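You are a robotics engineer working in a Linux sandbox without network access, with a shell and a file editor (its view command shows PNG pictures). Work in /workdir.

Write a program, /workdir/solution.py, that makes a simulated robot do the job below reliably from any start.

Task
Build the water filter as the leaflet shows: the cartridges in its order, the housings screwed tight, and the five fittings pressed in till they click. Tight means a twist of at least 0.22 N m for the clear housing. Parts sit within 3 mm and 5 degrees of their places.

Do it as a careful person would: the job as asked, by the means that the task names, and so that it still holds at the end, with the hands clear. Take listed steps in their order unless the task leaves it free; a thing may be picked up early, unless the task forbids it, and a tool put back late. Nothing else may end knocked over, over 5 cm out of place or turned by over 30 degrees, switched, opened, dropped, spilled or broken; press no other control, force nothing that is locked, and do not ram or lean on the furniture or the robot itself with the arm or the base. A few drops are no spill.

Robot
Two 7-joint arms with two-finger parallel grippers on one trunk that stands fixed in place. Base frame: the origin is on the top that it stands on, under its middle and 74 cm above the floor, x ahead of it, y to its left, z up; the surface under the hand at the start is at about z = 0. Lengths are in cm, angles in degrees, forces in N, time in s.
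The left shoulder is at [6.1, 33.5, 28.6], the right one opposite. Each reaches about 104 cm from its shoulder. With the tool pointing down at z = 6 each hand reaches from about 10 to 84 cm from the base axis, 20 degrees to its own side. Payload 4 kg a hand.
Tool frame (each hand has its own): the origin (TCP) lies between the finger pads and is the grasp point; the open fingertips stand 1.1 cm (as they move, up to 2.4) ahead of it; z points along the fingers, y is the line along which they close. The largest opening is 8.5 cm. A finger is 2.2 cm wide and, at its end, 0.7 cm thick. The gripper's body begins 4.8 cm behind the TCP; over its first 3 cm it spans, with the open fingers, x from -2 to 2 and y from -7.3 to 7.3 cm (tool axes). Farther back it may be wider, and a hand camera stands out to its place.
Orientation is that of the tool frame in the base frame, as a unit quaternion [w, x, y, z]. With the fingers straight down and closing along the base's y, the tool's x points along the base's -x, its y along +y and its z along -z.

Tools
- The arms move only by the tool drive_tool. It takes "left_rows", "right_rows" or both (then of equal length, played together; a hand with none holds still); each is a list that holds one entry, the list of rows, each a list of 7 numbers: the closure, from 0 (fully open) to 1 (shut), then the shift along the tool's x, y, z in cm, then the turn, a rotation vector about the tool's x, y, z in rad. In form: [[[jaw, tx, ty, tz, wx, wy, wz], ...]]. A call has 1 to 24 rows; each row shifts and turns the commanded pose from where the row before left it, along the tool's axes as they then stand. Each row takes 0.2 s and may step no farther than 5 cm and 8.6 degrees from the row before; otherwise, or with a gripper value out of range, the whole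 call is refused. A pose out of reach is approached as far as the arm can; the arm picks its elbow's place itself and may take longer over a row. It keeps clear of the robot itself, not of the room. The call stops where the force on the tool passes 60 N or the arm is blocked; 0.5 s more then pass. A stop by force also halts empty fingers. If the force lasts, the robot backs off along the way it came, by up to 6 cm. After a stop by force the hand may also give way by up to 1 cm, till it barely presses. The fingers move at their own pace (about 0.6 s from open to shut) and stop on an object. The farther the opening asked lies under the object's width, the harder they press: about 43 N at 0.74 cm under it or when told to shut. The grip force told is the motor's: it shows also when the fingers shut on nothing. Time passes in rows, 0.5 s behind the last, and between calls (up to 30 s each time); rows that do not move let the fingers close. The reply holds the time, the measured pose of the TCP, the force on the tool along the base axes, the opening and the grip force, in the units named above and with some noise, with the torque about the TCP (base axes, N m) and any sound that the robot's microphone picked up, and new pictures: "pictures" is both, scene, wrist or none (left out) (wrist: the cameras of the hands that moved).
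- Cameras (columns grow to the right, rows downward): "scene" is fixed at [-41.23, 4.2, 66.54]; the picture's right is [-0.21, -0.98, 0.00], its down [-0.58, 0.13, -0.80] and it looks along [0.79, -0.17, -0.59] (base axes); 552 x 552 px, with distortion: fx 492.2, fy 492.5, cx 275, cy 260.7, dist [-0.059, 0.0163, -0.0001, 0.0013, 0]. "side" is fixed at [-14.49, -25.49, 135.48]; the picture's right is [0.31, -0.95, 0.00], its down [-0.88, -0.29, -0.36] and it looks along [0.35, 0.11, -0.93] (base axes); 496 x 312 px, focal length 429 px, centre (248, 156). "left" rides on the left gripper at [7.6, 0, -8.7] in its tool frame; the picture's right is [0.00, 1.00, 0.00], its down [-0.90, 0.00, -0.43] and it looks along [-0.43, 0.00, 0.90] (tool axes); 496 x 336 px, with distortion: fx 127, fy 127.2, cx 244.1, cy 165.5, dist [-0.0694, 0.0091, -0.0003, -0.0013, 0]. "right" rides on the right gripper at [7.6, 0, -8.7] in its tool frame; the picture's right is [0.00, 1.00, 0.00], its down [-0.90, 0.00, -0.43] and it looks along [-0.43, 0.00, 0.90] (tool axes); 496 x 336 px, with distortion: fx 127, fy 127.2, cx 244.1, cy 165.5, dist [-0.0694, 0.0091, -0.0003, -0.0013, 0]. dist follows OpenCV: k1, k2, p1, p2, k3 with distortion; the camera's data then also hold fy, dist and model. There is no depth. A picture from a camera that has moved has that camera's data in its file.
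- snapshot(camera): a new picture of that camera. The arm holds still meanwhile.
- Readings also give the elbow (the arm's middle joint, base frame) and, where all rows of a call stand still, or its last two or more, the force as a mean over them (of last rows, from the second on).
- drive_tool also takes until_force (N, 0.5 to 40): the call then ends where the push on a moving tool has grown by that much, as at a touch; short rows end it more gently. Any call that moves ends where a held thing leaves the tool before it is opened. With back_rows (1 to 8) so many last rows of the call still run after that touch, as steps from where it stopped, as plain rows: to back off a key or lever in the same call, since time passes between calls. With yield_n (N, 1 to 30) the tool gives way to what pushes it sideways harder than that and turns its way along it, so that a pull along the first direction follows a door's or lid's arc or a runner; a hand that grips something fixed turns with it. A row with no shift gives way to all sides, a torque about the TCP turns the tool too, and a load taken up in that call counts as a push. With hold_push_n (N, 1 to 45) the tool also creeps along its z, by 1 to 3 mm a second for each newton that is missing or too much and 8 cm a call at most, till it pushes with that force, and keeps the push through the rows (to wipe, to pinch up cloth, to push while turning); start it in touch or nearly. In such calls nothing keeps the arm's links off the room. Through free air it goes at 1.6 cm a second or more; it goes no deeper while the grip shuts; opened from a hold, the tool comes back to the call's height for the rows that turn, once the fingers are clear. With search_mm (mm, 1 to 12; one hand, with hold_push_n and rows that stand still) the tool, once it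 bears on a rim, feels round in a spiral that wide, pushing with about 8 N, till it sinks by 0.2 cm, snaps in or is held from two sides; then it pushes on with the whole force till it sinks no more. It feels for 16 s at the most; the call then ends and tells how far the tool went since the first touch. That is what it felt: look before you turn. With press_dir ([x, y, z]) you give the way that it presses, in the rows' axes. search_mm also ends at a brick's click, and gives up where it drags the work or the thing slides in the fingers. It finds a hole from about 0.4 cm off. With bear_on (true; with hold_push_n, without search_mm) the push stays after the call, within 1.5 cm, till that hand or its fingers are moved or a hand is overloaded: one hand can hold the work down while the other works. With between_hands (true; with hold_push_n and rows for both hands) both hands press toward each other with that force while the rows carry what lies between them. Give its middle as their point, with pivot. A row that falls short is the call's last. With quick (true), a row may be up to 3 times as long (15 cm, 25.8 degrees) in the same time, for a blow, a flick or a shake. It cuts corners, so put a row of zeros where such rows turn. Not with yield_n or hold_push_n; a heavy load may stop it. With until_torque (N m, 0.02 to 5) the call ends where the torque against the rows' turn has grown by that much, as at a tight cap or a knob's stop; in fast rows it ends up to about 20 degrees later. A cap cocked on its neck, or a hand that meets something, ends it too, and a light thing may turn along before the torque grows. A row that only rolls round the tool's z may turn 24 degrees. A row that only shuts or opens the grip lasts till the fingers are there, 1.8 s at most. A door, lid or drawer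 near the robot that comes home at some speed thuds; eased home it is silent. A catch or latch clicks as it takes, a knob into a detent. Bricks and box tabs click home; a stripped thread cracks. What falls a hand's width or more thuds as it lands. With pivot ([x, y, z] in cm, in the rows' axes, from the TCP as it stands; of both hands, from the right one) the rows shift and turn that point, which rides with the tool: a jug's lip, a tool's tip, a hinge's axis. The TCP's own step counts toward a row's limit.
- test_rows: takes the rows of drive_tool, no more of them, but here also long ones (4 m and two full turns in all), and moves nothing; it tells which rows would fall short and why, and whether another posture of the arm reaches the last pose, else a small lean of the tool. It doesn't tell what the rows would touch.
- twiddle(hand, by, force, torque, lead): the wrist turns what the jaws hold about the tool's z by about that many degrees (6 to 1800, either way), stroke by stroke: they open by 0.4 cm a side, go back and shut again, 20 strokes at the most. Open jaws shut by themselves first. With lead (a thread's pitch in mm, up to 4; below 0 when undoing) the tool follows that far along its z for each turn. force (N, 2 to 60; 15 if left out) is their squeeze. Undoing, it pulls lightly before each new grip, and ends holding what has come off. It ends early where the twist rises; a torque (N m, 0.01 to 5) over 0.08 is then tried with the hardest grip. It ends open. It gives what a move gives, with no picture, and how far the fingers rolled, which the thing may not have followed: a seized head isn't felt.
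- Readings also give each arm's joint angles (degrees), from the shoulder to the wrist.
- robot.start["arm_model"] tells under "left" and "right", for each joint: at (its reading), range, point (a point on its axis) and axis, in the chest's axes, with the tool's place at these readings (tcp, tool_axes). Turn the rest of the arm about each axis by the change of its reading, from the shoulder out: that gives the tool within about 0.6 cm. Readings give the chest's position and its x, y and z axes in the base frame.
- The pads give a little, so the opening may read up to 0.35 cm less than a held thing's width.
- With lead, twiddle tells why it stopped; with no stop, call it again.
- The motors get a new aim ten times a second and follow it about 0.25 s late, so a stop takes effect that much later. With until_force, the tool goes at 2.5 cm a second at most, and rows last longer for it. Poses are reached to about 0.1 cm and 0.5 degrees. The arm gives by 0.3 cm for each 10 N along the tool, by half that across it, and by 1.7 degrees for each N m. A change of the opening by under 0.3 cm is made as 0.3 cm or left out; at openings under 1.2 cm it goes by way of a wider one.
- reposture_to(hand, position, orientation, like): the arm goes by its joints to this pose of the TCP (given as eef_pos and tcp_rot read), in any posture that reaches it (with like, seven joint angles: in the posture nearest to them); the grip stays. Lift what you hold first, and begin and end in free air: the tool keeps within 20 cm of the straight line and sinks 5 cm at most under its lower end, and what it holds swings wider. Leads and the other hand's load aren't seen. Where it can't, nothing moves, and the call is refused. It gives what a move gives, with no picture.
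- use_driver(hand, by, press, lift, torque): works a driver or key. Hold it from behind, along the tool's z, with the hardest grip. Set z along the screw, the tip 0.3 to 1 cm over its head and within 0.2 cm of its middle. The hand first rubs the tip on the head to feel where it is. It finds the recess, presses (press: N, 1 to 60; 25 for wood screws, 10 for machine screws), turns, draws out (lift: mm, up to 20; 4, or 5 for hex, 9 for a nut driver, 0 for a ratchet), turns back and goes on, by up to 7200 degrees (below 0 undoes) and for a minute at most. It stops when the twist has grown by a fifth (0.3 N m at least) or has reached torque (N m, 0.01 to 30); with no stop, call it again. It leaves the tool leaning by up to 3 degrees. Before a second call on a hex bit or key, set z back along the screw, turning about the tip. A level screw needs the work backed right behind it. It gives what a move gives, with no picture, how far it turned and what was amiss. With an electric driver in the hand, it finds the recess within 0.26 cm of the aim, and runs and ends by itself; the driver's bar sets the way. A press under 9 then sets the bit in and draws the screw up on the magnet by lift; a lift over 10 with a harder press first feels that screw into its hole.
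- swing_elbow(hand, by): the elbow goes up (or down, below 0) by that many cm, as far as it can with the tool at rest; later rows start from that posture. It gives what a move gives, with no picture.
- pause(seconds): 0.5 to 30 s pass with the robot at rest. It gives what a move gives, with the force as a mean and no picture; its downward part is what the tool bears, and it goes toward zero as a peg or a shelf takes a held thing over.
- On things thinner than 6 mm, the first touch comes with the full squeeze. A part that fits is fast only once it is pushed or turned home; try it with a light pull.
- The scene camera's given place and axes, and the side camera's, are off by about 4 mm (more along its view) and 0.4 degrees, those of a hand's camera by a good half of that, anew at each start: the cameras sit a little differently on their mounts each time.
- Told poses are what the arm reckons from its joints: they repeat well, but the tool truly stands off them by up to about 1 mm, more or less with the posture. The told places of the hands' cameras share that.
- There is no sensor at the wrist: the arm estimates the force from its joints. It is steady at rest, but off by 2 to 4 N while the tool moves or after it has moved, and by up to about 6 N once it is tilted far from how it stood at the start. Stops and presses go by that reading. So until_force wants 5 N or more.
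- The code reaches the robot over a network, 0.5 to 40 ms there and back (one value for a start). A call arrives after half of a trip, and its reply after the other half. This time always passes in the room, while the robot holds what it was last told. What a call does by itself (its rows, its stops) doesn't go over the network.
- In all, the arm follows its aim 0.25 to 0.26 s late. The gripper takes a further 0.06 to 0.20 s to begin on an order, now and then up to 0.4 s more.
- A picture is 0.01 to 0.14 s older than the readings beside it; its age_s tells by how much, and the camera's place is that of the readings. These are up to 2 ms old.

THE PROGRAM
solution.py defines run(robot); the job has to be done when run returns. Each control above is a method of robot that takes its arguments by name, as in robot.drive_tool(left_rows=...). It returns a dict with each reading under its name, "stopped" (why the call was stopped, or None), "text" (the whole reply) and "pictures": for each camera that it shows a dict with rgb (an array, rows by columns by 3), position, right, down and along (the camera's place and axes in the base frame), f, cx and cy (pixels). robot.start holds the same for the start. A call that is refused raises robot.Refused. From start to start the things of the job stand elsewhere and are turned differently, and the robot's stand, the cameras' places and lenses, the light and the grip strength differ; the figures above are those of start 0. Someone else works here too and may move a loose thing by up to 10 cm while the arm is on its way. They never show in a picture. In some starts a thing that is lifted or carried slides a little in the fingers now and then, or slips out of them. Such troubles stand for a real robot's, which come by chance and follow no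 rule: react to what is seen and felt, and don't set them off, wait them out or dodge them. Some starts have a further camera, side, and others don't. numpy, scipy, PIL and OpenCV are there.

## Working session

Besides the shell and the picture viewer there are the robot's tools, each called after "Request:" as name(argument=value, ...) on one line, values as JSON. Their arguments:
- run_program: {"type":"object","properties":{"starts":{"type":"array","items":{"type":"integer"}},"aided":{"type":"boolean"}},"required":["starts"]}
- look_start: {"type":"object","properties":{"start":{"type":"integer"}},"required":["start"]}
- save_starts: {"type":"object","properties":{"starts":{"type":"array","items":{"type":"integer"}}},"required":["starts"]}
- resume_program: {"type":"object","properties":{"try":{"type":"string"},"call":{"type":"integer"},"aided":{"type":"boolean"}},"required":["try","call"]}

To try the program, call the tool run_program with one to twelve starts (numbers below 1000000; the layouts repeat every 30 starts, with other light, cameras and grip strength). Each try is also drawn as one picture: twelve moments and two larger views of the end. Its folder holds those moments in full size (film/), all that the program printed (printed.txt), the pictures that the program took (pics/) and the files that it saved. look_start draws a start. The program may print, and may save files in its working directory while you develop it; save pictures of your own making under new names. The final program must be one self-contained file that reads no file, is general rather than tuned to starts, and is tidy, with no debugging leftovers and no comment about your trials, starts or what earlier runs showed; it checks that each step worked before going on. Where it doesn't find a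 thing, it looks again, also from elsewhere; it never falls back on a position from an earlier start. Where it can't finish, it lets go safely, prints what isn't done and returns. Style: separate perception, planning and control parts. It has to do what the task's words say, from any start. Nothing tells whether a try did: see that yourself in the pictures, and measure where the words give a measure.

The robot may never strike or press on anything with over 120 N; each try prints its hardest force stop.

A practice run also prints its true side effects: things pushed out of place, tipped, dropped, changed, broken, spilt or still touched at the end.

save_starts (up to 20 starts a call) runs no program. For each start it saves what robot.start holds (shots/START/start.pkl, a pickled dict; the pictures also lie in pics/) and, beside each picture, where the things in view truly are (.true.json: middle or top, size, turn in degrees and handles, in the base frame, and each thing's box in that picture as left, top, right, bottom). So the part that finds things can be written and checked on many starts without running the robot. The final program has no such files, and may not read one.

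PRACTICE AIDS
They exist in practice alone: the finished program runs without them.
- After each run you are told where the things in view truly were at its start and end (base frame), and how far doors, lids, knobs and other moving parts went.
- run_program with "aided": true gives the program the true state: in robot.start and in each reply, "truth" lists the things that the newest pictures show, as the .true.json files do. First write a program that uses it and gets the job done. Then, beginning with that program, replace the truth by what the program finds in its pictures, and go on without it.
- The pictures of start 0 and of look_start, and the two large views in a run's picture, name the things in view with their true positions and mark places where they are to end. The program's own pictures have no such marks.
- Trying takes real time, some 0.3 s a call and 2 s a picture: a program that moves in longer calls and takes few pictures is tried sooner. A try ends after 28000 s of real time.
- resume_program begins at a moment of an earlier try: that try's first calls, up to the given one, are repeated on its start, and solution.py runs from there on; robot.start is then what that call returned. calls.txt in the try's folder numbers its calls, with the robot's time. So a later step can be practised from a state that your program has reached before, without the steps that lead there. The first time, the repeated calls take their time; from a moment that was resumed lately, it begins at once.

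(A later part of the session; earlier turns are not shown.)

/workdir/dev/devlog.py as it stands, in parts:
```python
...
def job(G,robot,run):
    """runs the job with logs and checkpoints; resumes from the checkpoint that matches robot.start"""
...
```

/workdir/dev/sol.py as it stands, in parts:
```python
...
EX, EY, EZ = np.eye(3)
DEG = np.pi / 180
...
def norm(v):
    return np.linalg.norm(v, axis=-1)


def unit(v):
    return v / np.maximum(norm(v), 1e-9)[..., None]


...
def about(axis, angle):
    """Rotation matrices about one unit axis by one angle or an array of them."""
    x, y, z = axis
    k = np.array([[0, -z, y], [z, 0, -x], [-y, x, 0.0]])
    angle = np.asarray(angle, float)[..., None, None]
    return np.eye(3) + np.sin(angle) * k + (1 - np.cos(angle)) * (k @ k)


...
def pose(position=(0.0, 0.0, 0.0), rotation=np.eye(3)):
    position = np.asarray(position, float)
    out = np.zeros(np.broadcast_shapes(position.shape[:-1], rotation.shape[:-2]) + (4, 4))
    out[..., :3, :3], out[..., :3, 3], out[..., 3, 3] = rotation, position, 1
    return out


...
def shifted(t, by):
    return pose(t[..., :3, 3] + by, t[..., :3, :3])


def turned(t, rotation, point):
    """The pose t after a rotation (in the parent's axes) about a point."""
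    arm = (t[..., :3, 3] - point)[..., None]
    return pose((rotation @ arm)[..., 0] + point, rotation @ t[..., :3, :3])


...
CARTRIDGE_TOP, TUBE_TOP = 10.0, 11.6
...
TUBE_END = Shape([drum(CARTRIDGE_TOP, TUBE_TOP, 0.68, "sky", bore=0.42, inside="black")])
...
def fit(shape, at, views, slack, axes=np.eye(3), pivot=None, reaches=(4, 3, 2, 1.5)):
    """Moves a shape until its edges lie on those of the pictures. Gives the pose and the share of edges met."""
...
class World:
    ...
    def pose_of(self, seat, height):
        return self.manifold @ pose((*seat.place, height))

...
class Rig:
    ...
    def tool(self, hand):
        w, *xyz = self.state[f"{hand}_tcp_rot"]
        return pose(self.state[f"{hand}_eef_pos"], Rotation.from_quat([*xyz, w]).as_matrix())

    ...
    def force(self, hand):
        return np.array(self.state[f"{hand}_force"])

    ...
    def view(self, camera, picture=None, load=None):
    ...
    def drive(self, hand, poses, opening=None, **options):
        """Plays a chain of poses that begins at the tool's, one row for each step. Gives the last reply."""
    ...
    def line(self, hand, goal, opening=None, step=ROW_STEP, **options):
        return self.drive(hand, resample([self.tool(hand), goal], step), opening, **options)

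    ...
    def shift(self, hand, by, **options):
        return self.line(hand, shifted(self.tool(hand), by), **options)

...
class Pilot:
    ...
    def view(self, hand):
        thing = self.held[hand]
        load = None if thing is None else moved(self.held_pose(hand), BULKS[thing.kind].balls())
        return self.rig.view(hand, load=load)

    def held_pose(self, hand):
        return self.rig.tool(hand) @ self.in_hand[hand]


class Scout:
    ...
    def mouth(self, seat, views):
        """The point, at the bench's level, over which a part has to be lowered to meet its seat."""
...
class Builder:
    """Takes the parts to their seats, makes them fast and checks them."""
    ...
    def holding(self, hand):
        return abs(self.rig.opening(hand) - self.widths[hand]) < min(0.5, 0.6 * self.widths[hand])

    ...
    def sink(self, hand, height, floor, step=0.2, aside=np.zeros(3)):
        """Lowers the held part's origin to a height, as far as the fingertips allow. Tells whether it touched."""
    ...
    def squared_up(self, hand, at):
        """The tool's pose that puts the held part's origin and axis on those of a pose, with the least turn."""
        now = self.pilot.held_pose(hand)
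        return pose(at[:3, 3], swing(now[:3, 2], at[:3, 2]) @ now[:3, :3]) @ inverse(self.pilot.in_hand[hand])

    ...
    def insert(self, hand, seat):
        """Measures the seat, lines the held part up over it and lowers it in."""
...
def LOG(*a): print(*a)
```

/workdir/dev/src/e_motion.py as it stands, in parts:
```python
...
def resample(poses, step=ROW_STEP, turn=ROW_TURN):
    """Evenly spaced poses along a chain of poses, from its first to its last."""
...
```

```bash
cd /workdir/dev; cat lg; grep -n "SEAT" ../runs/024_start0/log.txt | head -40
```

```text
#!/bin/bash
# lg run from to : compact log between call numbers; 4th arg q keeps joints
python3 - "$@" <<'P'
import sys,re
run,a,b=sys.argv[1],int(sys.argv[2]),int(sys.argv[3]); mode=sys.argv[4] if len(sys.argv)>4 else ''
n=0
for l in open(f'/workdir/runs/{run}/log.txt'):
    m=re.match(r'\s+#(\d+)',l)
    if m: n=int(m[1])
    if not a<=n<=b: continue
    if 's' in mode and m and 'STOP' not in l and 'heard' not in l: continue
    if 'path cost' in l and 'p' not in mode: continue
    if 'manifold support' in l and 'm' not in mode: continue
    l=re.sub(r"stops so far: [^|]*?N( \| )?",'',l); l=re.sub(r" STOP .*",'',l)
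    l=re.sub(r"stopped in row (\d+) \(\w+ hand\): ",r'!r\1 ',l).replace('the force on the tool changed by as much as was asked','touch').replace('; the commanded pose is now the measured one','')
    l=l.replace("{'until_force': ",'{uf').replace('drive ','').replace(', ',',')
    if 'q' not in mode: l=re.sub(r" q\[[^\]]*\]",'',l)
    if 'M' not in mode: l=re.sub(r" M-?[\d.]+",'',l)
    l=re.sub(r' +',' ',l).replace('[ ','[').strip()
    if 'view' in l and m: l=l.split(' eye')[0]
    print(l[:190])
P
67:SEAT 0 the seal of socket 1 call 42 t 83 cpu 25
140:SEAT 1 the seal of socket 2 call 84 t 126 cpu 29
223:SEAT 2 the seal of socket 3 call 131 t 188 cpu 34
301:SEAT 3 the tube of socket 1 call 175 t 237 cpu 37
354:SEAT 4 the tube of socket 2 call 204 t 280 cpu 43
420:SEAT 5 the tube of socket 3 call 236 t 327 cpu 52
473:SEAT 6 the white cartridge of socket 1 call 265 t 372 cpu 56
526:SEAT 7 the black cartridge of socket 2 call 294 t 417 cpu 60
579:SEAT 8 the orange cartridge of socket 3 call 323 t 468 cpu 64
673:SEAT 9 the collar of socket 1 call 363 t 570 cpu 103
868:SEAT 10 the collar of socket 2 call 474 t 706 cpu 111
918:SEAT 11 the collar of socket 3 call 501 t 736 cpu 114
1114:SEAT 12 the housing of socket 1 call 613 t 868 cpu 121
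```

```bash
cd /workdir/dev; ./lg 024_start0 100 131; echo; ./lg 024_start0 363 420 s
```

```text
#100 r n8 t154 p[33.85,-20.43,11.97] F[0.0,-2.1,-0.1] w0.65
#101 view 31 right
in hand 0.19 free 0.78 change [0.22 -0. -0.15] pitch -0.9 width 0.65
#102 r n8 t157 p[31.37,-16.09,9.11] F[1.6,-2.0,1.1] w0.65
#103 view 32 right
in hand 0.73 free 0.76 change [0.03 -0. -0.04] pitch 0.2 width 0.65
mouth support 0.84 off axis [-0.01 -0. ] singles [-0.03 -0.02]0.90 [0.02 0. ]0.88 [0.08 0.02]0.89
#104 r n1 t158 p[31.3,-16.06,8.47] F[1.0,-1.3,0.5] w0.65
#105 r n2 {uf7.0} t159 p[31.27,-16.18,7.93] F[0.7,-0.9,0.3] w0.65
#106 r n1 {uf7.0} t159 p[31.28,-16.06,7.51] F[-0.5,-1.4,0.1] w0.65
lined up [-0.01 0.04 5.24] lean 0.0
#107 r n5 {uf7.0} t161 p[31.29,-16.09,6.92] F[-0.3,-1.4,1.5] w0.65 !r5 the force on the tool passed its limit at 60 N (the readings are from after the stop)
entered True [0.01 0.01 4.65] force [-0.3 -1.4 1.5]
#108 r n3 {'hold_push_n': 10,'search_mm': 4,'press_dir': [-0.020341869748865066,0.0013993031470327776,0.9997921035324409]} t162 p[31.24,-16.15,6.86] F[0.5,-2.3,3.5] w0.65 !r2 the force on th
down [-0.07 -0.05 4.58] force [0.5 -2.3 3.5] tips 4.38
#109 r n1 t164 p[31.11,-16.17,6.84] F[1.9,-1.5,-0.4] w1.6 !r1 the force on the tool passed its limit at 60 N (the readings are from after the stop)
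#110 r n3 t165 p[31.05,-16.16,11.18] F[1.0,-1.3,-0.1] w2.28
#111 view 33 right
released [-0.04 -0.05 3.89] lean 16 support 0.81
#112 r n1 t166 p[32.72,-13.9,14.21] F[-0.3,-1.5,0.4] w5.2
#113 r n1 t167 p[32.74,-13.82,13.87] F[0.0,-1.5,-0.3] w5.2
#114 r n11 {uf8.0} t170 p[32.75,-13.83,8.82] F[0.9,0.1,1.0] w5.2
#115 r n5 {uf8.0} t171 p[32.72,-13.9,7.56] F[0.1,-1.1,1.6] w5.2
#116 r n13 {uf7.0} t174 p[32.79,-13.81,5.93] F[2.3,-0.4,-1.0] w5.2 !r12 touch; the commanded pose now lies on the row's line,as far along as the tool go
press push 0 off [0.07 0.07 0.54] w 5.2 clicks 0
#117 r n1 t175 p[32.78,-13.83,5.94] F[2.3,-0.6,5.3] w5.2
press push 6 off [0.06 0.05 0.55] w 5.2 clicks 0
#118 r n1 t175 p[32.78,-13.83,5.94] F[1.1,0.6,12.3] w5.2
press push 13 off [0.06 0.05 0.55] w 5.2 clicks 0
#119 r n1 t176 p[32.81,-13.83,5.79] F[2.3,0.0,14.7] w5.13
press push 16 off [0.09 0.05 0.4 ] w 5.13 clicks 0
#120 r n1 t177 p[32.8,-13.9,5.63] F[2.1,-0.8,19.6] w5.13
press push 21 off [0.08 -0.02 0.24] w 5.13 clicks 0
#121 r n1 t178 p[32.73,-13.8,5.59] F[2.8,2.5,21.4] w5.13
press push 22 off [0.01 0.08 0.2 ] w 5.13 clicks 0
#122 r n1 t179 p[32.45,-13.94,5.2] F[-0.7,-0.8,23.2] w5.58
press push 24 off [-0.27 -0.06 -0.19] w 5.58 clicks 0
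#123 r n1 t180 p[32.53,-13.88,5.48] F[1.3,-0.4,0.5] w5.07 !r1 the held thing left the tool
#124 r n1 t181 p[32.52,-13.89,5.47] F[1.1,-1.4,0.3] w6.8
#125 r n1 t182 p[32.49,-13.92,7.54] F[0.2,-0.8,-0.5] w6.8
#126 r n5 t184 p[32.72,-13.91,14.18] F[0.2,-0.8,0.0] w6.8
#127 r n2 t185 p[32.04,-5.99,9.7] F[2.4,-1.5,1.4] w6.8
#128 view 34 right
inspect seal score 0.10 off [-0.25 -0.39 0. ] lean 0.0
#129 r n3 t186 p[27.99,-18.78,12.83] F[1.3,-2.1,1.8] w6.8
#130 view 35 right
inspect seal score 0.21 off [-0.28 -0.04 0. ] lean 0.0
#131 pause r n0 {'seconds': 0.5} t188 p[28.01,-18.76,12.79] F[1.5,-2.0,2.1] w6.8
SEAT 2 the seal of socket 3 call 131 t 188 cpu 34

SEAT 9 the collar of socket 1 call 363 t 570 cpu 103
locate collar score 0.81 newest 0.74 lean 0 at [36.09 -50.46 0.6 ] moved [0.13 0.02 -0. ]
locate collar score 0.77 newest 0.73 lean 0 at [36.08 -50.51 0.6 ] moved [-0.01 -0.05 -0. ]
take collar right cost 3.2 pitch 0 width 3.04 open 5.2 via None
grasp width 3.13 of 3.04 error [-0.03 -0.05 0.02] force [2.1 -1.3 0.9] grip 43.0
in hand 0.36 free 0.40 change [-0.05 0. 0.08] pitch -1.3 width 3.13
in hand 0.35 free 0.36 change [-0.03 -0. 0.04] pitch -1.0 width 3.13
mouth support 0.43 off axis [-0.08 0. ] singles [-0.01 -0.02]0.45 [-0.02 0.03]0.66 [0.1 0.03]0.22
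lined up [0.06 -0.02 12.02] lean 0.3
#382 r n9 {uf7.0} t594 p[26.42,-7.62,14.31] F[2.7,-1.4,0.9] w3.13 !r7 touch; the commanded pose now lies on the row's line,as far along as the tool got
entered True [0.1 0.06 11.58] force [2.7 -1.4 0.9]
PRINT the collar of socket 1: it bears on the tube's end
in hand 0.43 free 0.46 change [-0.02 -0. -0.02] pitch 0.8 width 3.13
locate collar score 0.86 newest 0.78 lean 0 at [-0.33 16.72 0.6 ] moved [-0.08 -0.05 -0. ]
locate collar score 0.81 newest 0.71 lean 0 at [-0.33 16.73 0.6 ] moved [0. 0.02 -0. ]
take collar right cost 3.2 pitch 0 width 3.04 open 5.2 via None
grasp width 3.09 of 3.04 error [0.02 -0.01 -0.08] force [1.6 -2.8 -0.9] grip 42.4
in hand 0.31 free 0.33 change [-0.04 -0. 0.05] pitch -0.8 width 3.09
in hand 0.35 free 0.38 change [-0.06 -0. 0.02] pitch 1.5 width 3.09
mouth support 0.49 off axis [-0.07 0.04] singles [0. 0.02]0.60 [0.01 -0.03]0.60 [-0. 0.03]0.32
lined up [-0.03 0.14 12.02] lean 0.2
#410 r n9 {uf7.0} t628 p[26.47,-7.61,14.4] F[1.2,-1.1,1.8] w3.09 !r6 touch; the commanded pose now lies on the row's line,as far along as the tool got
entered True [0.05 0.02 11.57] force [1.2 -1.1 1.8]
PRINT the collar of socket 1: it bears on the tube's end
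in hand 0.36 free 0.42 change [-0.02 -0. 0.14] pitch -3.6 width 3.09
#416 r n5 {uf7.0} t636 p[-0.25,16.83,2.84] F[1.6,-1.5,0.4] w3.09 !r5 touch; the commanded pose now lies on the row's line,as far along as the tool got
```

```bash
cd /workdir/dev; for s in 0 1 2 3 4; do echo "== $s"; awk '/SEAT 0 /,/SEAT 3 /' ../runs/024_start$s/log.txt | grep -E "released|press push|inspect|PRINT|SEAT|down \[" | sed -E 's/ +/ /g; s/press push ([-0-9]+) off \[ ?([-0-9.]+) ([-0-9.]+) ([-0-9.]+) ?\] w ([0-9.]+) clicks 0/P\1@\4w\5/; s/SEAT ([0-9]+).*/\nS\1/; s/force \[[^]]*\]//' | tr '\n' ' ' | sed 's/ S\([0-9]\)/\nS\1/g'; echo; done
```

```text
== 0

S0  down [ 0.02 -0.01 4.42]  tips 4.36  released [0.07 0.01 4.24] lean 5 support 0.86  P0@1.19w5.2  P6@1.16w5.24  P8@1.02w5.24  P10@0.83w5.24  P9@0.55w5.24  P9@0.27w5.24  P11@0.05w5.24  inspect seal score 0.54 off [ 0.09 -0. 0. ] lean 0.0 
S1  down [-0.07 -0.05 4.58]  tips 4.38  released [-0.04 -0.05 3.89] lean 16 support 0.81  P0@0.54w5.2  P6@0.55w5.2  P13@0.55w5.2  P16@0.4w5.13  P21@0.24w5.13  P22@0.2w5.13  P24@-0.19w5.58  inspect seal score 0.10 off [-0.25 -0.39 0. ] lean 0.0  inspect seal score 0.21 off [-0.28 -0.04 0. ] lean 0.0 
S2  down [ 0.02 -0.08 4.75]  tips 4.38  released [ 0.08 -0. 4.15] lean 4 support 0.86  P0@1.36w5.2  P3@1.35w5.2  P7@1.27w5.24  P9@1.1w5.24  P10@0.94w5.13  P12@0.74w5.17  P9@0.3w5.13  P10@0.17w5.17  P12@-0.05w5.17  inspect seal score 0.59 off [ 0.03 -0.04 0. ] lean 0.0 
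S3 
== 1

S0  down [-0.01 -0.07 4.46]  tips 4.40  released [ 0.09 -0.06 4.33] lean 1 support 0.83  P0@1.18w5.21  P3@1.1w5.21  P8@1.05w5.21  P7@0.79w5.21  P6@0.49w5.21  P6@0.25w5.21  P6@-0.09w5.21  P10@-0.11w5.25  inspect seal score 0.59 off [ 0.05 -0.02 0. ] lean 0.0 
S1  down [-0.06 0.07 4.37]  tips 4.32  released [-0.03 -0.02 4.28] lean 1 support 0.80  P0@1.14w5.21  P5@1.13w5.21  P7@1.09w5.25  P9@0.9w5.25  P9@0.65w5.25  P9@0.35w5.25  P10@0.08w5.25  P12@-0.09w5.25  inspect seal score 0.63 off [-0.04 -0. 0. ] lean 0.0 
S2  down [0.05 0.05 4.42]  tips 4.39  released [0.04 0.01 4.19] lean 3 support 0.78  P0@1.16w5.21  P6@1.12w5.25  P10@1.03w5.21  P12@0.9w5.25  P0@0.54w5.17  P7@0.53w5.21  P11@0.48w5.21  P9@0.14w5.21  P11@-0.03w5.25  inspect seal score 0.51 off [ 0.05 -0.03 0. ] lean 0.0 
S3 
== 2

S0  down [-0.04 0. 4.44]  tips 4.39  released [-0.02 -0.04 4.34] lean 2 support 0.81  P0@1.34w5.21  P3@1.32w5.21  P5@1.29w5.21  P10@1.29w5.24  P14@1.26w5.28  P0@0.63w5.16  P3@0.61w5.16  P6@0.6w5.16  P11@0.58w5.21  P12@0.46w5.21  P10@0.08w5.21  inspect seal score 0.51 off [0.01 0.03 0. ] lean 0.0 
S1  down [0. 0.02 4.62]  tips 4.35  released [ 0.06 -0.05 4.37] lean 2 support 0.81  P0@1.23w5.21  P5@1.19w5.21  P11@1.1w5.24  P9@0.82w5.24  P10@0.57w5.24  P10@0.22w5.24  P9@-0.05w5.24  P20@-0.09w5.21  inspect seal score 0.59 off [-0. -0.06 0. ] lean 0.0 
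S2  down [0.02 0.03 4.66]  tips 4.38  released [-0. -0.04 4.2 ] lean 2 support 0.79  P0@1.16w5.21  P7@1.15w5.21  P11@1.13w5.24  P11@0.81w5.24  P13@0.54w5.24  P12@0.22w5.24  P12@-0.06w5.24  inspect seal score 0.54 off [-0.06 0.03 0. ] lean 0.0 
S3 
== 3

S0  down [ 0.01 -0.08 4.55]  tips 4.37  released [0.03 0.06 4.42] lean 2 support 0.81  P0@1.19w5.2  P4@1.16w5.2  P11@1.14w5.24  P11@0.81w5.24  P11@0.46w5.24  P12@0.18w5.24  P12@-0.06w5.24  inspect seal score 0.57 off [ 0.04 -0.01 0. ] lean 0.0 
S1  down [ 0.03 -0.06 4.74]  tips 4.36  released [-0.04 0.07 4.37] lean 2 support 0.80  P0@1.35w5.2  P5@1.27w5.24  P9@1.1w5.24  P8@0.81w5.24  P8@0.57w5.24  P8@0.35w5.24  P9@0.07w5.24  P12@-0.05w5.24  inspect seal score 0.59 off [0.07 0.02 0. ] lean 0.0 
S2  down [-0.02 -0.09 4.87]  tips 4.41  released [-0. 0.04 4.3 ] lean 2 support 0.79  P0@1.12w5.2  P6@1.11w5.2  P9@1.04w5.24  P11@0.8w5.24  P10@0.46w5.24  P6@0.1w5.2  P9@-0.05w5.24  P14@0.01w4.92  inspect seal score 0.56 off [0.03 0.03 0. ] lean 0.0 
S3 
== 4

S0  down [ 0.02 -0. 4.53]  tips 4.36  released [0.03 0.01 4.16] lean 3 support 0.82  P0@0.1w5.21  P5@0.07w5.21  P10@-0.08w5.24  P17@-0.07w5.21  inspect seal score 0.58 off [0.05 0. 0. ] lean 0.0 
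S1  down [0.12 0.03 4.53]  tips 4.47  released [0.02 0.05 4.24] lean 3 support 0.84  P0@1.01w5.21  P3@0.78w5.21  P8@0.67w5.21  P8@0.41w5.21  P9@0.14w5.21  P12@-0.05w5.24  inspect seal score 0.52 off [0.05 0.01 0. ] lean 0.0 
S2  down [ 0.02 -0.04 4.4 ]  tips 4.37  released [ 0.01 -0.02 3.83] lean 14 support 0.83  P0@1.48w5.21  P6@1.44w5.24  P10@1.39w5.28  P6@1.w5.24  P5@0.65w5.24  P8@0.54w5.24  P4@-0.02w5.4  P9@-0.02w5.32  P15@-0.06w5.36  inspect seal score 0.51 off [-0.01 0.17 0. ] lean 0.0 
S3 
```

```bash
cd /workdir/dev; cat devlog.py x_job.py build.py; cat src/a_common.py | sed -n 1,120p | grep -E "^def |^[A-Z_]+ ?[,=]"
```

```text
"""development wrapper: logs calls, stores raw views"""
import pickle,time,os,numpy as np
np.set_printoptions(precision=2,suppress=True,linewidth=200)
def install(G,tag=''):
    Rig,Pilot,View=G['Rig'],G['Pilot'],G['View']
    log=open('log.txt','w')
    def L(*a): print(*a,file=log,flush=True)
    G['LOG']=L
    S={'n':0,'pic':0}
    call=Rig.call
    def c(self,control,**k):
        r=call(self,control,**k); S['n']+=1
        if control!='snapshot':
            h=k.get('hand') or ('left' if 'left_rows' in k else 'right')
            extra=[l for l in r['text'].split('\n') if not l.startswith(('left','right','chest','t:','truth'))]
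            opt={a:b for a,b in k.items() if not a.endswith('rows') and a not in('hand',)}
            L(f"  #{S['n']} {control[:5]} {h[0]} n{len(k.get(h+'_rows',[[]])[0])} {opt or ''} t{r['t']:.0f} p{r[h+'_eef_pos']} F{r[h+'_force']} M{r[h+'_wrist_torque'][2]} w{r[h+'_gripper_width']} q{np.round(r[h+'_joint angles']).astype(int).tolist()}",' | '.join(extra)[:200], 'STOP '+r['stopped'][:90] if r['stopped'] else '')
        return r
    Rig.call=c
    view=Rig.view
    os.makedirs('views',exist_ok=True)
    def v(self,camera,picture=None,load=None):
        picture=picture or self.call('snapshot',camera=camera)['pictures'][camera]
        out=view(self,camera,picture,load); out.n=S['pic']
        pickle.dump(dict(picture={k:x for k,x in picture.items()},state={k:x for k,x in self.state.items() if k.startswith(('left','right'))},camera=camera,mount=self.mounts.get(camera,np.eye(4)),bench=self.bench.astype(np.float32),call=S['n'],load=load),open(f"views/{S['pic']:03d}.pkl",'wb'))
        L(f"  #{S['n']} view {S['pic']} {camera} eye {out.eye}"); S['pic']+=1
        return out
    Rig.view=v
    fol=Pilot.follow
    def f(self,hand,path,opening=None):
        try: fol(self,hand,path,opening)
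        finally:
            with open('paths.pkl','ab') as o:
                for d in getattr(self,'dbg',[]): pickle.dump((S['n'],)+d,o)
            self.dbg=[]
        L(f"     path cost {path.cost:.1f} rows {len(path.poses)-1} miss {self.rig.miss(hand,path.poses[-1]):.2f} qerr {np.degrees(np.abs(self.rig.joints(hand)-path.joints[-1]).max()):.1f} swivel {np.degrees(self.rig.arms[hand].swivel(self.rig.joints(hand))):.0f} cpu {time.process_time():.0f}")
    Pilot.follow=f
    for name in ('raise_elbow','clear_way','detour','reposture'):
        def w(self,*a,_f=getattr(Pilot,name),_n=name):
            L('   remedy',_n,a[0]); return _f(self,*a)
        setattr(Pilot,name,w)
    return S

def pack(world,seats,rig,n):
    return dict(n=n,state={k:v for k,v in rig.state.items() if k not in('pictures','truth')},mounts=rig.mounts,bench=rig.bench,asked=rig.asked,clicks=rig.clicks,
        world={k:v for k,v in vars(world).items() if k!='things'},things=[(t.kind,t.at,t.built) for t in world.things],
        seats=[(s.kind,s.place,s.name,None if s.thing is None else world.things.index(s.thing),s.done) for s in seats])
def unpack(G,c):
    w=G['World'](c['world']['manifold']); vars(w).update(c['world']); w.things=[G['Thing'](*t) for t in c['things']]
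    return w,[G['Seat'](k,p,n,None if i is None else w.things[i],d) for k,p,n,i,d in c['seats']]
def job(G,robot,run):
    """runs the job with logs and checkpoints; resumes from the checkpoint that matches robot.start"""
    import glob,json,traceback,builtins
    S=install(G); L=G['LOG']; opts=json.load(open('/workdir/dev/opts.json')); opts.update(opts.get(os.getcwd().split('start')[-1].split('_')[0],{}))
    G['print']=lambda *a:(L('PRINT',*a),builtins.print(f"[{S['n']}]",*a) if opts.get('loud') or str(a[0]).startswith(('Stop','The f')) else None)
    os.makedirs('ckpt',exist_ok=True); B=G['Builder']; inst=B.install; seats_in_order=G['seats_in_order']; box={}
    def sio(order): box['seats']=seats_in_order(order); return box['seats']
    G['seats_in_order']=sio
    class Enough(Exception): pass
    def install_(self,seat):
        k=box['seats'].index(seat); self.rig.call('pause',seconds=0.5); st=self.rig.state
        pickle.dump(pack(self.world,box['seats'],self.rig,S['n']),open(f"ckpt/{k:02d}_{st['t']:.1f}_{st['left_eef_pos'][0]:.1f}.pkl",'wb'))
        L(f"SEAT {k} {seat.name} call {S['n']} t {st['t']:.0f} cpu {time.process_time():.0f}")
        if k>=opts.get('stop',99): raise Enough()
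        if k not in opts.get('skip',[]) and not (k<15 and k%3 in box.setdefault('dead',set())):
            self.ROUNDS=opts.get('rounds',self.ROUNDS)
            try: inst(self,seat)
            except G['Trouble'] as e:
                if not opts.get('goon') or any(self.pilot.held.values()): raise
                G['print']('GAVE UP',e)
                if 3<=k<15: box['dead'].add(k%3)
    B.install=install_
    try:
        if robot.start['t']<1: return run(robot)
        st=robot.start; f=sorted(glob.glob(f"/workdir/runs/*/ckpt/*_{st['t']:.1f}_{st['left_eef_pos'][0]:.1f}.pkl"))[0]
        c=pickle.load(open(f,'rb')); S['n']=c['n']; L('resumed',f)
        robot.start.update({k:c['state'][k] for k in('arm_model','chest position')})
        rig=G['Rig'](robot); rig.mounts,rig.bench,rig.asked,rig.clicks=c['mounts'],c['bench'],c['asked'],c['clicks']
        world,seats=unpack(G,c); box['seats']=seats; pilot=G['Pilot'](rig,world); scout=G['Scout'](rig,pilot,world); b=B(rig,pilot,scout,world)
        k0=int(os.path.basename(f)[:2])
        for seat in seats[k0:]: b.install(seat)
        G['print']('The filter is built (resumed)')
    except Enough: pass
    except Exception: L(traceback.format_exc()); builtins.print(traceback.format_exc()[-700:])
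import sys; sys.path.insert(0,'/workdir/dev')
import devlog
_run=run
def run(robot):
    devlog.job(globals(),robot,_run)
import glob,sys,re
src='\n\n'.join(open(f).read().rstrip()+'\n' for f in sorted(glob.glob('/workdir/dev/src/*.py')))
clean=''.join(l for l in src.splitlines(True) if '#DBG' not in l)
open('/workdir/dev/sol.py','w').write(src+'\n\ndef LOG(*a): print(*a)\n')
if len(sys.argv)>1:
    open('/workdir/solution.py','w').write(clean if sys.argv[1]=='final' else src+'\n\n'+open(sys.argv[1]).read())
EX, EY, EZ = np.eye(3)
DEG = np.pi / 180
DOWN = np.diag([-1.0, 1.0, -1.0])
HANDS = ("left", "right")
def norm(v):
def unit(v):
def dot(a, b):
def wrap(angle):
def heading(v):
def direction(angle):
def about(axis, angle):
def from_rotvec(v):
def to_rotvec(r):
def swing(a, b):
def pose(position=(0.0, 0.0, 0.0), rotation=np.eye(3)):
def inverse(t):
def apply(t, points):
def shifted(t, by):
def turned(t, rotation, point):
def spun(angle):
def lean(t):
def grid(*axes):
```

```bash
cd /workdir/dev; ./lg 024_start9 165 215 M | cut -c1-170
```

```text
#165 l n12 t309 p[36.79,19.22,17.18] F[1.3,-1.0,0.9] M0.1 w5.54
#166 l n11 t312 p[6.36,-15.21,17.61] F[0.6,0.2,-0.1] M0.11 w5.54
#167 view 34 left
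locate housing score 0.34 newest 0.27 lean 0 at [6.6 -15.35 5.51] moved [0.03 -0.08 0. ]
take housing left cost 1.7 pitch 0 width 3.4 open 5.6 via None
#168 l n1 t313 p[6.79,-15.28,17.29] F[0.2,1.3,0.5] M0.18 w5.54
#169 l n9 {uf8.0} t315 p[6.55,-15.43,13.08] F[0.7,0.6,0.5] M0.1 w5.54
#170 l n5 {uf8.0} t317 p[6.62,-15.34,11.96] F[0.6,0.6,0.8] M0.12 w5.54
#171 l n1 t318 p[6.65,-15.27,11.95] F[0.2,0.2,-0.1] M-0.01 w3.31
grasp width 3.31 of 3.40 error [-0.05 0.07 -0.03] force [0.2 0.2 -0.1] grip 45.8
#172 l n4 t319 p[6.63,-15.31,16.45] F[0.9,1.8,-1.8] M0.19 w3.31
#173 l n16 t323 p[35.34,19.03,17.53] F[0.1,1.4,0.6] M0.34 w3.31
#174 view 35 left
#175 l n8 t325 p[33.06,23.25,19.87] F[1.3,0.9,-0.5] M-0.01 w3.31
#176 view 36 left
in hand 0.13 free 0.52 change [-0.07 0. -0.19] pitch -3.0 width 3.31
#177 l n12 t328 p[28.31,22.1,25.37] F[2.7,1.5,-1.5] M0.03 w3.31
#178 view 37 left
in hand 0.49 free 0.56 change [-0.06 -0. 0.25] pitch 0.3 width 3.31
#179 l n1 t329 p[28.23,22.04,24.72] F[2.6,0.8,0.6] M0.01 w3.31
#180 l n2 {uf7.0} t330 p[28.47,21.88,24.31] F[1.4,0.5,0.8] M0.14 w3.31
#181 l n2 {uf7.0} t331 p[28.34,21.93,23.69] F[1.9,-0.1,0.7] M0.26 w3.31
lined up [-0.01 -0.03 11.94] lean 0.3
#182 l n8 {uf7.0} t333 p[28.32,21.95,22.56] F[0.8,0.5,1.0] M0.24 w3.31
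entered False [-0.03 -0.01 10.81] force [0.8 0.5 1. ]
#183 l n14 {uf7.0} t336 p[28.29,21.96,16.43] F[0.9,0.7,0.3] M0.05 w3.31
#184 l n5 {uf7.0} t338 p[28.29,21.94,16.43] F[0.5,0.8,0.2] M0.07 w3.31 !r3 touch; the commanded pose now lies on the row's line,as far along as the tool got
down [-0.06 -0.02 4.68] force [0.5 0.8 0.2] tips 14.02
PRINT the housing of socket 2: it doesn't go down onto its seat
#185 l n2 t339 p[28.3,21.99,25.39] F[1.9,1.1,-2.8] M-0.04 w3.31
#186 l n17 t343 p[29.16,72.09,16.0] F[2.0,0.8,-0.8] M0.03 w3.31
#187 view 38 left
in hand 0.40 free 0.49 change [-0.02 0. 0.18] pitch 0.8 width 3.31
#188 l n1 t344 p[29.28,72.01,14.72] F[1.3,0.9,0.3] M0.26 w3.31
#189 l n5 {uf7.0} t345 p[29.34,72.06,12.43] F[1.0,0.2,1.0] M0.28 w3.31
#190 l n5 {uf7.0} t347 p[29.36,72.08,12.03] F[0.6,0.7,1.3] M0.17 w3.31 !r5 touch; the commanded pose now lies on the row's line,as far along as the tool got
#191 l n1 t348 p[29.36,72.07,12.02] F[0.8,1.0,0.9] M0.17 w4.97
#192 l n4 t349 p[29.03,72.15,17.77] F[1.7,-0.5,-0.5] M0.08 w4.97
#193 l n5 t351 p[28.46,81.2,7.92] F[1.6,1.1,-0.3] M-0.09 w5.54
#194 view 39 left
locate housing score 0.51 newest 0.46 lean 0 at [29.8 71.81 5.5 ] moved [0.38 -0.25 0. ]
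#195 l n4 t354 p[29.74,71.98,17.61] F[1.5,-0.3,-0.2] M0.13 w5.54
#196 view 40 left
locate housing score 0.52 newest 0.51 lean 0 at [29.8 71.83 5.5 ] moved [-0. 0.02 0. ]
take housing left cost 1.7 pitch 0 width 3.4 open 5.6 via None
#197 l n1 t354 p[29.81,71.85,17.26] F[1.0,0.4,0.3] M0.11 w5.54
#198 l n9 {uf8.0} t357 p[29.8,71.83,13.14] F[0.6,-0.3,2.4] M0.15 w5.54
#199 l n5 {uf8.0} t358 p[29.8,71.82,11.87] F[1.1,0.4,2.5] M0.09 w5.54
#200 l n1 t360 p[29.82,71.8,11.89] F[0.2,0.1,1.8] M0.05 w3.28
grasp width 3.28 of 3.40 error [0.04 0.02 0.02] force [0.2 0.1 1.8] grip 46.0
#201 l n4 t361 p[29.8,71.81,16.38] F[0.9,0.4,-2.3] M-0.04 w3.28
#202 l n17 t365 p[36.05,22.96,17.52] F[1.2,1.5,0.3] M0.05 w3.28
#203 view 41 left
#204 l n8 t368 p[30.37,20.53,19.62] F[1.6,1.7,-0.3] M0.11 w3.28
#205 view 42 left
in hand 0.22 free 0.48 change [0.04 0. 0.9 ] pitch -1.2 width 3.28
#206 l n8 t370 p[28.2,22.17,26.44] F[1.6,0.8,-1.5] M-0.03 w3.28
#207 view 43 left
in hand 0.54 free 0.58 change [-0.03 0. 0.15] pitch 0.3 width 3.28
#208 l n1 t371 p[28.35,22.02,25.67] F[1.8,1.5,0.1] M0.03 w3.28
#209 l n1 {uf7.0} t371 p[28.35,22.02,25.35] F[1.6,1.2,0.3] M0.04 w3.28
#210 l n2 {uf7.0} t372 p[28.32,22.01,24.73] F[1.5,1.0,0.2] M0.13 w3.28
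lined up [-0.01 -0.01 11.94] lean 0.3
#211 l n8 {uf7.0} t375 p[28.3,22.01,23.63] F[2.0,1.2,0.4] M0.22 w3.28
entered False [-0.03 -0.01 10.84] force [2. 1.2 0.4]
#212 l n14 {uf7.0} t378 p[28.3,22.05,17.45] F[1.1,0.2,0.9] M0.24 w3.28
#213 l n5 {uf7.0} t379 p[28.25,21.97,16.99] F[-0.2,-0.3,0.2] M0.2 w3.28 !r5 touch; the commanded pose now lies on the row's line,as far along as the tool got
down [-0.03 0.01 4.2 ] force [-0.2 -0.3 0.2] tips 14.62
#214 twidd l n0 {'by': 1200,'force': 25,'torque': 0.15,'lead': 3} t444 p[28.25,22.05,16.32] F[1.1,0.4,0.3] M-0.06 w4.9 fingers rolled: 780.0 | strokes: 5
twiddled foot [0.02 -0.12 3.53]
#215 twidd l n0 {'by': 1200,'force': 25,'torque': 0.15,'lead': 3} t470 p[28.34,22.12,16.22] F[1.3,0.9,-1.0] M0.13 w4.9 fingers rolled: 95.0 | strokes: 3 | stopped: the tw
twiddled foot [-0.2 0.01 3.43]
```

```bash
cd /workdir/dev; for s in 9 4; do echo "== $s"; awk '/SEAT 12 /,/SEAT 15 /' ../runs/024_start$s/log.txt | grep -E "twidd|twist|inspect|PRINT|SEAT|down \[|in hand|grasp" | sed -E 's/ +/ /g; s/twist ([-0-9.]+) force \[.* ([-0-9.]+) ?\]/T\1(\2)/; s/SEAT ([0-9]+).*/S\1/; s/force \[[^]]*\]//; s/.*twidd . n0.*M([-0-9.]+).*(fingers rolled.*)/TW \2/; s/in hand ([0-9.]+) free ([0-9.]+) change \[.* ([-0-9.]+) ?\] pitch ([-0-9.]+).*/H\1,\2,z\3,p\4/' | cut -c1-130 | tr '\n' ' ' | sed 's/ S\([0-9]\)/\nS\1/g'; echo; done
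```

```text
== 9
S12  grasp width 5.69 of 5.66 error [0.01 0.04 0.04]  grip 45.7  H0.26,0.39,z-0.41,p-0.9  grasp width 3.31 of 3.40 error [-0.02 -0.02 -0.05]  grip 45.8  H0.30,0.48,z0.08,p-1.5  H0.46,0.52,z-0.,p-0.6  down [ 0.04 -0.05 3.93]  tips 13.57 TW fingers rolled: 740.0 | strokes: 5   twiddled foot [-0.06 -0.15 3.4 ] TW fingers rolled: 124.0 | strokes: 3 | stopped: the twist at the wrist rose to the torque asked for STOP the twist at the wrist r  twiddled foot [-0.31 0.14 3.32]  T0.43(29.4)  inspect housing score 0.31 off [-0.23 -0.07 0. ] lean 0.0
S13  grasp width 5.69 of 5.66 error [-0.05 -0.03 -0.02]  grip 45.9  H0.20,0.45,z-0.26,p0.2  grasp width 3.31 of 3.40 error [-0.05 0.07 -0.03]  grip 45.8  H0.13,0.52,z-0.19,p-3.0  H0.49,0.56,z0.25,p0.3  down [-0.06 -0.02 4.68]  tips 14.02 PRINT the housing of socket 2: it doesn't go down onto its seat  H0.40,0.49,z0.18,p0.8  grasp width 3.28 of 3.40 error [0.04 0.02 0.02]  grip 46.0  H0.22,0.48,z0.9,p-1.2  H0.54,0.58,z0.15,p0.3  down [-0.03 0.01 4.2 ]  tips 14.62 TW fingers rolled: 780.0 | strokes: 5   twiddled foot [ 0.02 -0.12 3.53] TW fingers rolled: 95.0 | strokes: 3 | stopped: the twist at the wrist rose to the torque asked for STOP the twist at the wrist ro  twiddled foot [-0.2 0.01 3.43]  T0.16(27.2)  T0.34(27.4)  T0.34(27.9)  T0.51(26.5)  inspect housing score 0.32 off [-0.23 -0.01 0. ] lean 0.0
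S14  grasp width 5.69 of 5.66 error [ 0.02 -0.01 -0.07]  grip 45.5  H0.26,0.49,z-0.17,p-0.0  grasp width 3.31 of 3.40 error [ 0.01 -0.02 0.01]  grip 46.0  H0.31,0.57,z0.21,p-3.1  H0.42,0.46,z0.09,p1.0  down [-0.04 0.14 4.28]  tips 13.99 TW fingers rolled: 220.0 | strokes: 2 | stopped: the grip shut on nothing STOP the grip shut on nothing  twiddled foot [-0.45 0.21 4.07] TW fingers rolled: 0.0 | strokes: 0 | stopped: the jaws are shut, and hold nothing STOP the jaws are shut, and hold nothing  twiddled foot [-0.45 0.21 4.07] TW fingers rolled: 0.0 | strokes: 0 | stopped: the jaws are shut, and hold nothing STOP the jaws are shut, and hold nothing  twiddled foot [-0.45 0.21 4.07]  T0.12(1.8)  T0.04(1.9)  T0.19(1.5)  T0.25(1.4)  T0.17(0.8)  T0.32(1.)  T0.15(1.3)  T0.10(2.7)  T0.15(3.1)  T0.01(1.2)  T0.24(1.8)  T0.33(4.4)  T0.20(1.3)  T0.32(2.3) PRINT the housing of socket 3: it is tight but not down  grasp width 0.00 of 3.40 error [-0.02 0.01 -0.04]  grip 32.6 PRINT the housing of socket 3: the grip missed  grasp width 0.00 of 3.40 error [-0.02 0.02 -0.01]  grip 36.9 PRINT the housing of socket 3: the grip missed PRINT GAVE UP the housing of socket 3 could not be put in
S15 
== 4
S12
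S13  grasp width 5.68 of 5.66 error [ 0.05 -0.05 -0.09]  grip 48.4  H0.23,0.27,z-0.14,p-1.2  grasp width 3.29 of 3.40 error [-0.03 -0.06 -0.04]  grip 48.8  H0.33,0.48,z0.1,p-2.4  H0.31,0.45,z0.14,p-1.9  down [-0.01 0.05 4.04]  tips 13.59 TW fingers rolled: 890.0 | strokes: 7 | stopped: the twist at the wrist rose to the torque asked for STOP the twist at the wrist r  twiddled foot [0.07 0.11 3.54]  T0.57(19.8)  T0.80(16.9)  inspect housing score 0.28 off [0.12 0.19 0. ] lean 0.0
S14  grasp width 5.68 of 5.66 error [-0.01 0.05 0.04]  grip 49.3  H0.21,0.36,z0.16,p0.3  grasp width 3.29 of 3.40 error [0.03 0.02 0.01]  grip 48.5  H0.23,0.45,z0.41,p0.1  H0.38,0.42,z0.15,p-0.1  down [-0. 0.07 3.93]  tips 13.86 TW fingers rolled: 860.0 | strokes: 6   twiddled foot [0.21 0.02 3.21] TW fingers rolled: 41.0 | strokes: 2 | stopped: the twist at the wrist rose to the torque asked for STOP the twist at the wrist ro  twiddled foot [ 0.1 -0.03 3.18]  T0.44(23.2)  T0.46(22.7)  inspect housing score 0.65 off [ 0.08 0.01 -0. ] lean 0.0
S15 
```

```bash
cd /workdir/dev; ./lg 024_start9 305 335 M | cut -c1-170; ls ../runs/024_start9/film | head -20; cat t20.py
```

```text
#305 r n8 {uf7.0} t572 p[28.26,13.18,22.97] F[-1.2,0.0,0.9] M0.02 w3.31
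entered False [-0.13 -0.02 10.85] force [-1.2 0. 0.9]
#306 r n14 {uf7.0} t575 p[28.29,13.2,16.8] F[0.2,-0.9,2.1] M0.04 w3.31
#307 r n5 {uf7.0} t577 p[28.35,13.34,16.4] F[0.5,-1.9,1.0] M0.12 w3.31 !r5 touch; the commanded pose now lies on the row's line,as far along as the tool got
down [-0.04 0.14 4.28] force [0.5 -1.9 1. ] tips 13.99
#308 twidd r n0 {'by': 1200,'force': 25,'torque': 0.15,'lead': 3} t600 p[28.41,13.23,16.17] F[1.7,-0.7,1.7] M-0.09 w0.0 fingers rolled: 220.0 | strokes: 2 | stopped: the 
twiddled foot [-0.45 0.21 4.07]
#309 twidd r n0 {'by': 1200,'force': 25,'torque': 0.15,'lead': 3} t602 p[28.41,13.23,16.17] F[1.7,-0.7,1.7] M-0.09 w0.0 fingers rolled: 0.0 | strokes: 0 | stopped: the ja
twiddled foot [-0.45 0.21 4.07]
#310 twidd r n0 {'by': 1200,'force': 25,'torque': 0.15,'lead': 3} t604 p[28.41,13.23,16.17] F[1.6,-0.7,1.6] M-0.11 w0.0 fingers rolled: 0.0 | strokes: 0 | stopped: the ja
twiddled foot [-0.45 0.21 4.07]
#311 r n1 t605 p[28.41,13.23,16.17] F[1.6,-0.7,1.7] M-0.1 w0.0
#312 r n1 t606 p[28.41,13.23,16.17] F[1.7,-0.7,1.7] M-0.11 w0.0
#313 r n1 t607 p[28.36,13.23,15.12] F[0.3,-0.7,3.2] M-0.05 w0.0
#314 r n1 t607 p[28.41,13.2,15.11] F[0.5,0.3,1.8] M0.01 w0.0
#315 r n1 t608 p[28.41,13.2,15.12] F[0.5,0.3,1.8] M0.01 w0.0
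#316 r n1 t609 p[28.41,13.2,15.11] F[0.5,0.3,1.8] M0.02 w0.0
#317 r n1 t610 p[28.41,13.2,15.11] F[0.6,0.3,1.8] M0.02 w0.0
twist 0.12 force [0.6 0.3 1.8]
#318 r n1 t610 p[28.39,13.24,15.1] F[0.2,-2.0,1.9] M-0.06 w0.0
#319 r n1 t611 p[28.4,13.24,15.13] F[0.2,-2.1,1.9] M-0.05 w0.0
#320 r n1 t612 p[28.4,13.24,15.12] F[0.2,-2.0,1.9] M-0.06 w0.0
#321 r n1 t612 p[28.4,13.24,15.12] F[0.1,-2.0,1.9] M-0.06 w0.0
twist 0.04 force [0.1 -2. 1.9]
#322 r n1 t613 p[28.35,13.24,15.11] F[0.8,-1.4,1.6] M0.09 w0.0
#323 r n1 t614 p[28.38,13.22,15.12] F[0.9,-1.0,1.5] M0.09 w0.0
#324 r n1 t615 p[28.38,13.22,15.12] F[0.7,-1.0,1.5] M0.09 w0.0
#325 r n1 t615 p[28.38,13.22,15.12] F[0.8,-1.1,1.5] M0.09 w0.0
twist 0.19 force [0.8 -1.1 1.5]
#326 r n1 t616 p[28.39,13.23,15.12] F[-1.0,-1.0,1.3] M0.15 w0.0
#327 r n1 t617 p[28.38,13.23,15.12] F[-0.9,-1.0,1.4] M0.15 w0.0
#328 r n1 t618 p[28.38,13.23,15.12] F[-1.0,-1.0,1.4] M0.15 w0.0
#329 r n1 t618 p[28.38,13.23,15.12] F[-0.9,-1.1,1.4] M0.15 w0.0
twist 0.25 force [-0.9 -1.1 1.4]
#330 r n1 t619 p[28.38,13.24,15.13] F[-1.9,-0.3,0.7] M0.06 w0.0
#331 r n1 t620 p[28.37,13.23,15.14] F[-1.8,-0.3,0.8] M0.08 w0.0
#332 r n1 t620 p[28.37,13.23,15.14] F[-1.8,-0.3,0.8] M0.06 w0.0
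#333 r n1 t621 p[28.37,13.23,15.14] F[-1.8,-0.3,0.8] M0.07 w0.0
twist 0.17 force [-1.8 -0.3 0.8]
#334 r n1 t622 p[28.32,13.23,15.13] F[-0.6,1.4,0.8] M0.2 w0.0
#335 r n1 t622 p[28.34,13.22,15.1] F[-0.5,1.2,1.0] M0.22 w0.0
00_0s.png
01_24s.png
02_57s.png
03_91s.png
04_118s.png
05_166s.png
06_286s.png
07_444s.png
08_553s.png
09_704s.png
10_964s.png
11_1045s.png
from tv import *
import sys
run=sys.argv[1]; c=[float(x) for x in sys.argv[2].split(',')]; r=float(sys.argv[3])
ims=[label(around(runview(run,int(i)),c,r,380),i) for i in sys.argv[4:]]
sheet('a',ims,min(4,len(ims)))
```

```bash
cd /workdir/dev; cat > x_hook.py <<'E'
import sys; sys.path.insert(0,'/workdir/dev')
import devlog
_run=run
def exp(self, hand, seat, mouth):
    rig,pilot,scout=self.rig,self.pilot,self.scout
    foot=lambda: pilot.held_pose(hand)[:3,3]
    rng=np.random.default_rng(1); res={}
    home=rig.tool(hand)
    for trial in range(24):
        variant=trial%3
        rig.line(hand,home)
        if trial:
            v=pilot.view(hand); mouth=self.world.pose_of(seat,0.0)[:3,3]
            f,s=fit(TUBE_END,self.world.pose_of(seat,0.0),[v],[0.4,0.4,0,0,0,0],reaches=(4,2.5,1.5))
            LOG('tube off',f[:2,3]-mouth[:2],s)
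            if s>0.12 and norm(f[:2,3]-mouth[:2])<0.4: mouth=f[:3,3]
        if variant==0: err=np.r_[rng.normal(0,0.14,2),0]
        top=mouth+err+TUBE_TOP*EZ
        upright=self.squared_up(hand,pose(top))
        axis=unit(upright[:3,1]*[1,1,0])*(1 if trial%2 else -1); low=np.cross(axis,EZ)
        at=lambda tilt,aside,depth: shifted(turned(upright,about(axis,tilt*DEG),top),aside*low-depth*EZ)
        th=(20,25,30)[variant]; e=0.38
        rig.line(hand,at(th,e,-0.9))
        r=rig.line(hand,at(th,e,0.5),step=0.2,until_force=5)
        d=top[2]-foot()[2]
        LOG(f'TRIAL {trial} v{variant} err along {err@low:.2f} side {err@axis:.2f} touch {bool(r["stopped"])} depth {d:.2f} off {(foot()-top)@low:.2f} {(foot()-top)@axis:.2f}')
        if variant==1:
            chain=np.concatenate([resample([rig.tool(hand),at(th,-0.3,d)],0.15),resample([at(th,-0.3,d),at(th/2,-0.2,d)],0.15)[1:],resample([at(th/2,-0.2,d),at(0,0,d)],0.15)[1:]])
            rig.drive(hand,chain,hold_push_n=6)
        else:
            rig.line(hand,at(th,-0.3,d+0.1),step=0.15)
            LOG('   swept',rig.force(hand),top[2]-foot()[2])
            rig.line(hand,at(th/2,-0.2,d+0.25),step=0.1)
            LOG('   half',rig.force(hand),top[2]-foot()[2])
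            rig.line(hand,at(0,-0.05,d+0.45),step=0.1)
        LOG('   upright',rig.force(hand),top[2]-foot()[2])
        t=self.sink(hand,TUBE_TOP-1.1,0,0.2)
        ok=foot()[2]<TUBE_TOP-0.9
        LOG('   RESULT',variant,ok,foot()-top,rig.force(hand)); res.setdefault(variant,[]).append(int(ok))
        rig.shift(hand,(home[2,3]-rig.tool(hand)[2,3])*EZ,step=1.0)
        if not self.holding(hand): break
    import builtins; builtins.print(res); raise SystemError('end')
Builder.thread_on=exp
def run(robot):
    devlog.job(globals(),robot,_run)
E
python3 build.py x_hook.py; grep -n "def resample" -A14 src/e_motion.py; grep -n "ROW_STEP\b.*=" src/*.py; head -3 ../runs/024_start0/calls.txt; grep -n "^36[2-4]" ../runs/024_start0/calls.txt | cut -c1-100
```

```text
107:def resample(poses, step=ROW_STEP, turn=ROW_TURN):
108-    """Evenly spaced poses along a chain of poses, from its first to its last."""
109-    poses = np.asarray(poses)
110-    marks = np.r_[0, np.cumsum(rows_needed(poses, step, turn) + 1e-6)]
111-    place = np.interp(np.linspace(0, marks[-1], int(np.ceil(marks[-1])) + 1), marks, np.arange(len(poses)))
112-    leg = np.minimum(place.astype(int), len(poses) - 2)
113-    a, b, share = poses[leg], poses[leg + 1], (place - leg)[:, None]
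114-    twist = to_rotvec(np.swapaxes(a[:, :3, :3], 1, 2) @ b[:, :3, :3])
115-    return pose(a[:, :3, 3] + share * (b - a)[:, :3, 3], a[:, :3, :3] @ from_rotvec(share * twist))
116-
117-
118-def tool_rotation(yaw, tilt=np.zeros(3)):
119-    """The tool pointing down, turned about the vertical and then tilted by a level rotation vector."""
120-    return from_rotvec(tilt) @ about(EZ, yaw) @ DOWN
121-
src/e_motion.py:5:ROW_STEP, ROW_TURN, ROW_ROLL = 4.7, 8.2 * DEG, 23 * DEG
src/e_motion.py:100:def rows_needed(poses, step=ROW_STEP, turn=ROW_TURN):
src/e_motion.py:107:def resample(poses, step=ROW_STEP, turn=ROW_TURN):
1 3.3 s drive_tool
2 3.3 s snapshot
3 6.1 s drive_tool
362:362 568.8 s snapshot
363:363 569.9 s pause
364:364 573.8 s drive_tool
```

Request:
resume_program(try="024_start0", call=363)

```text
start 0: the program ran to its end; ended at 850 s after 215 calls; force stops 3, the hardest at 63 N; side effects: filter collar1 is still touched; picture: runs/025_start0/film.png
truly, at the start (base frame, cm): red seal middle [23.8, 14.5, 1.9], turned -37.0 degrees; core tube middle [10.1, 3.0, 5.6], turned -28.0 degrees; white cartridge middle [14.6, 24.6, 3.6], turned 178.0 degrees; grey collar middle [26.6, -25.9, 0.6], turned -165.0 degrees; red seal middle [31.0, 9.1, 1.9], turned -37.0 degrees; core tube middle [12.5, 7.6, 5.6], turned -28.0 degrees; black cartridge middle [3.8, -12.0, 3.6], turned -74.0 degrees; grey collar middle [36.0, -50.5, 0.6], turned 177.0 degrees; red seal middle [38.2, 3.8, 1.9], turned -37.0 degrees; core tube middle [15.0, 12.2, 5.6], turned -28.0 degrees; orange cartridge middle [24.1, 26.3, 3.6], turned 155.0 degrees; grey collar middle [41.9, -46.9, 0.6], turned 145.0 degrees; clear housing middle [55.1, -37.0, 2.9],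 turned -141.0 degrees; clear housing middle [30.1, -37.5, 2.9], turned -3.0 degrees; clear housing middle [65.2, -41.7, 2.9], turned -169.0 degrees; pressure gauge middle [21.1, -19.4, 1.8], turned -1.0 degrees
truly, at the end (base frame, cm): red seal middle [32.5, -14.3, 4.1], turned 157.0 degrees; core tube middle [38.9, -20.1, 7.2], turned 34.0 degrees; white cartridge middle [26.4, -7.7, 6.4], turned 150.0 degrees; grey collar middle [26.6, -25.9, 0.6], turned -165.0 degrees; red seal middle [26.6, -7.7, 3.2], turned -54.0 degrees; core tube middle [26.5, -7.8, 7.2], turned -59.0 degrees; black cartridge middle [32.7, -14.1, 6.4], turned 37.0 degrees; grey collar middle [26.4, -7.6, 14.7], turned -82.0 degrees; red seal middle [39.0, -20.2, 3.1], turned -29.0 degrees; core tube middle [32.7, -14.0, 7.2], turned 70.0 degrees; orange cartridge middle [39.0, -20.1, 6.4], turned 86.0 degrees; grey collar middle [41.9, -46.9, 0.6], turned 145.0 degrees; clear housing middle [55.1, -37.0, 2.9], turned -141.0 degrees; clear housing middle [30.1, -37.5, 2.9], turned -3.0 degrees; clear housing middle [65.2, -41.7, 2.9], turned -169.0 degrees; pressure gauge middle [21.1, -19.4, 1.8], turned -1.0 degrees
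{0: [0, 0, 1, 0, 1, 0, 1, 0], 1: [0, 0, 0, 0, 0, 0, 0, 0], 2: [0, 0, 0, 0, 0, 0, 1, 0]}
_
    try: inst(self,seat)
         ~~~~^^^^^^^^^^^
  File "solution.py", line 2090, in install
    self.bring(seat)
    ~~~~~~~~~~^^^^^^
  File "solution.py", line 2145, in bring
    self.insert(max(HANDS, key=lambda hand: self.pilot.held[hand] is not None), seat)
    ~~~~~~~~~~~^^^^^^^^^^^^^^^^^^^^^^^^^^^^^^^^^^^^^^^^^^^^^^^^^^^^^^^^^^^^^^^^^^^^^^
  File "solution.py", line 2306, in insert
    self.thread_on(hand, seat, scout.mouth(seat, views))
    ~~~~~~~~~~~~~~^^^^^^^^^^^^^^^^^^^^^^^^^^^^^^^^^^^^^^
  File "solution.py", line 2576, in exp
    import builtins; builtins.print(res); raise SystemError('end')
                                          ^^^^^^^^^^^^^^^^^^^^^^^^
SystemError: end
```

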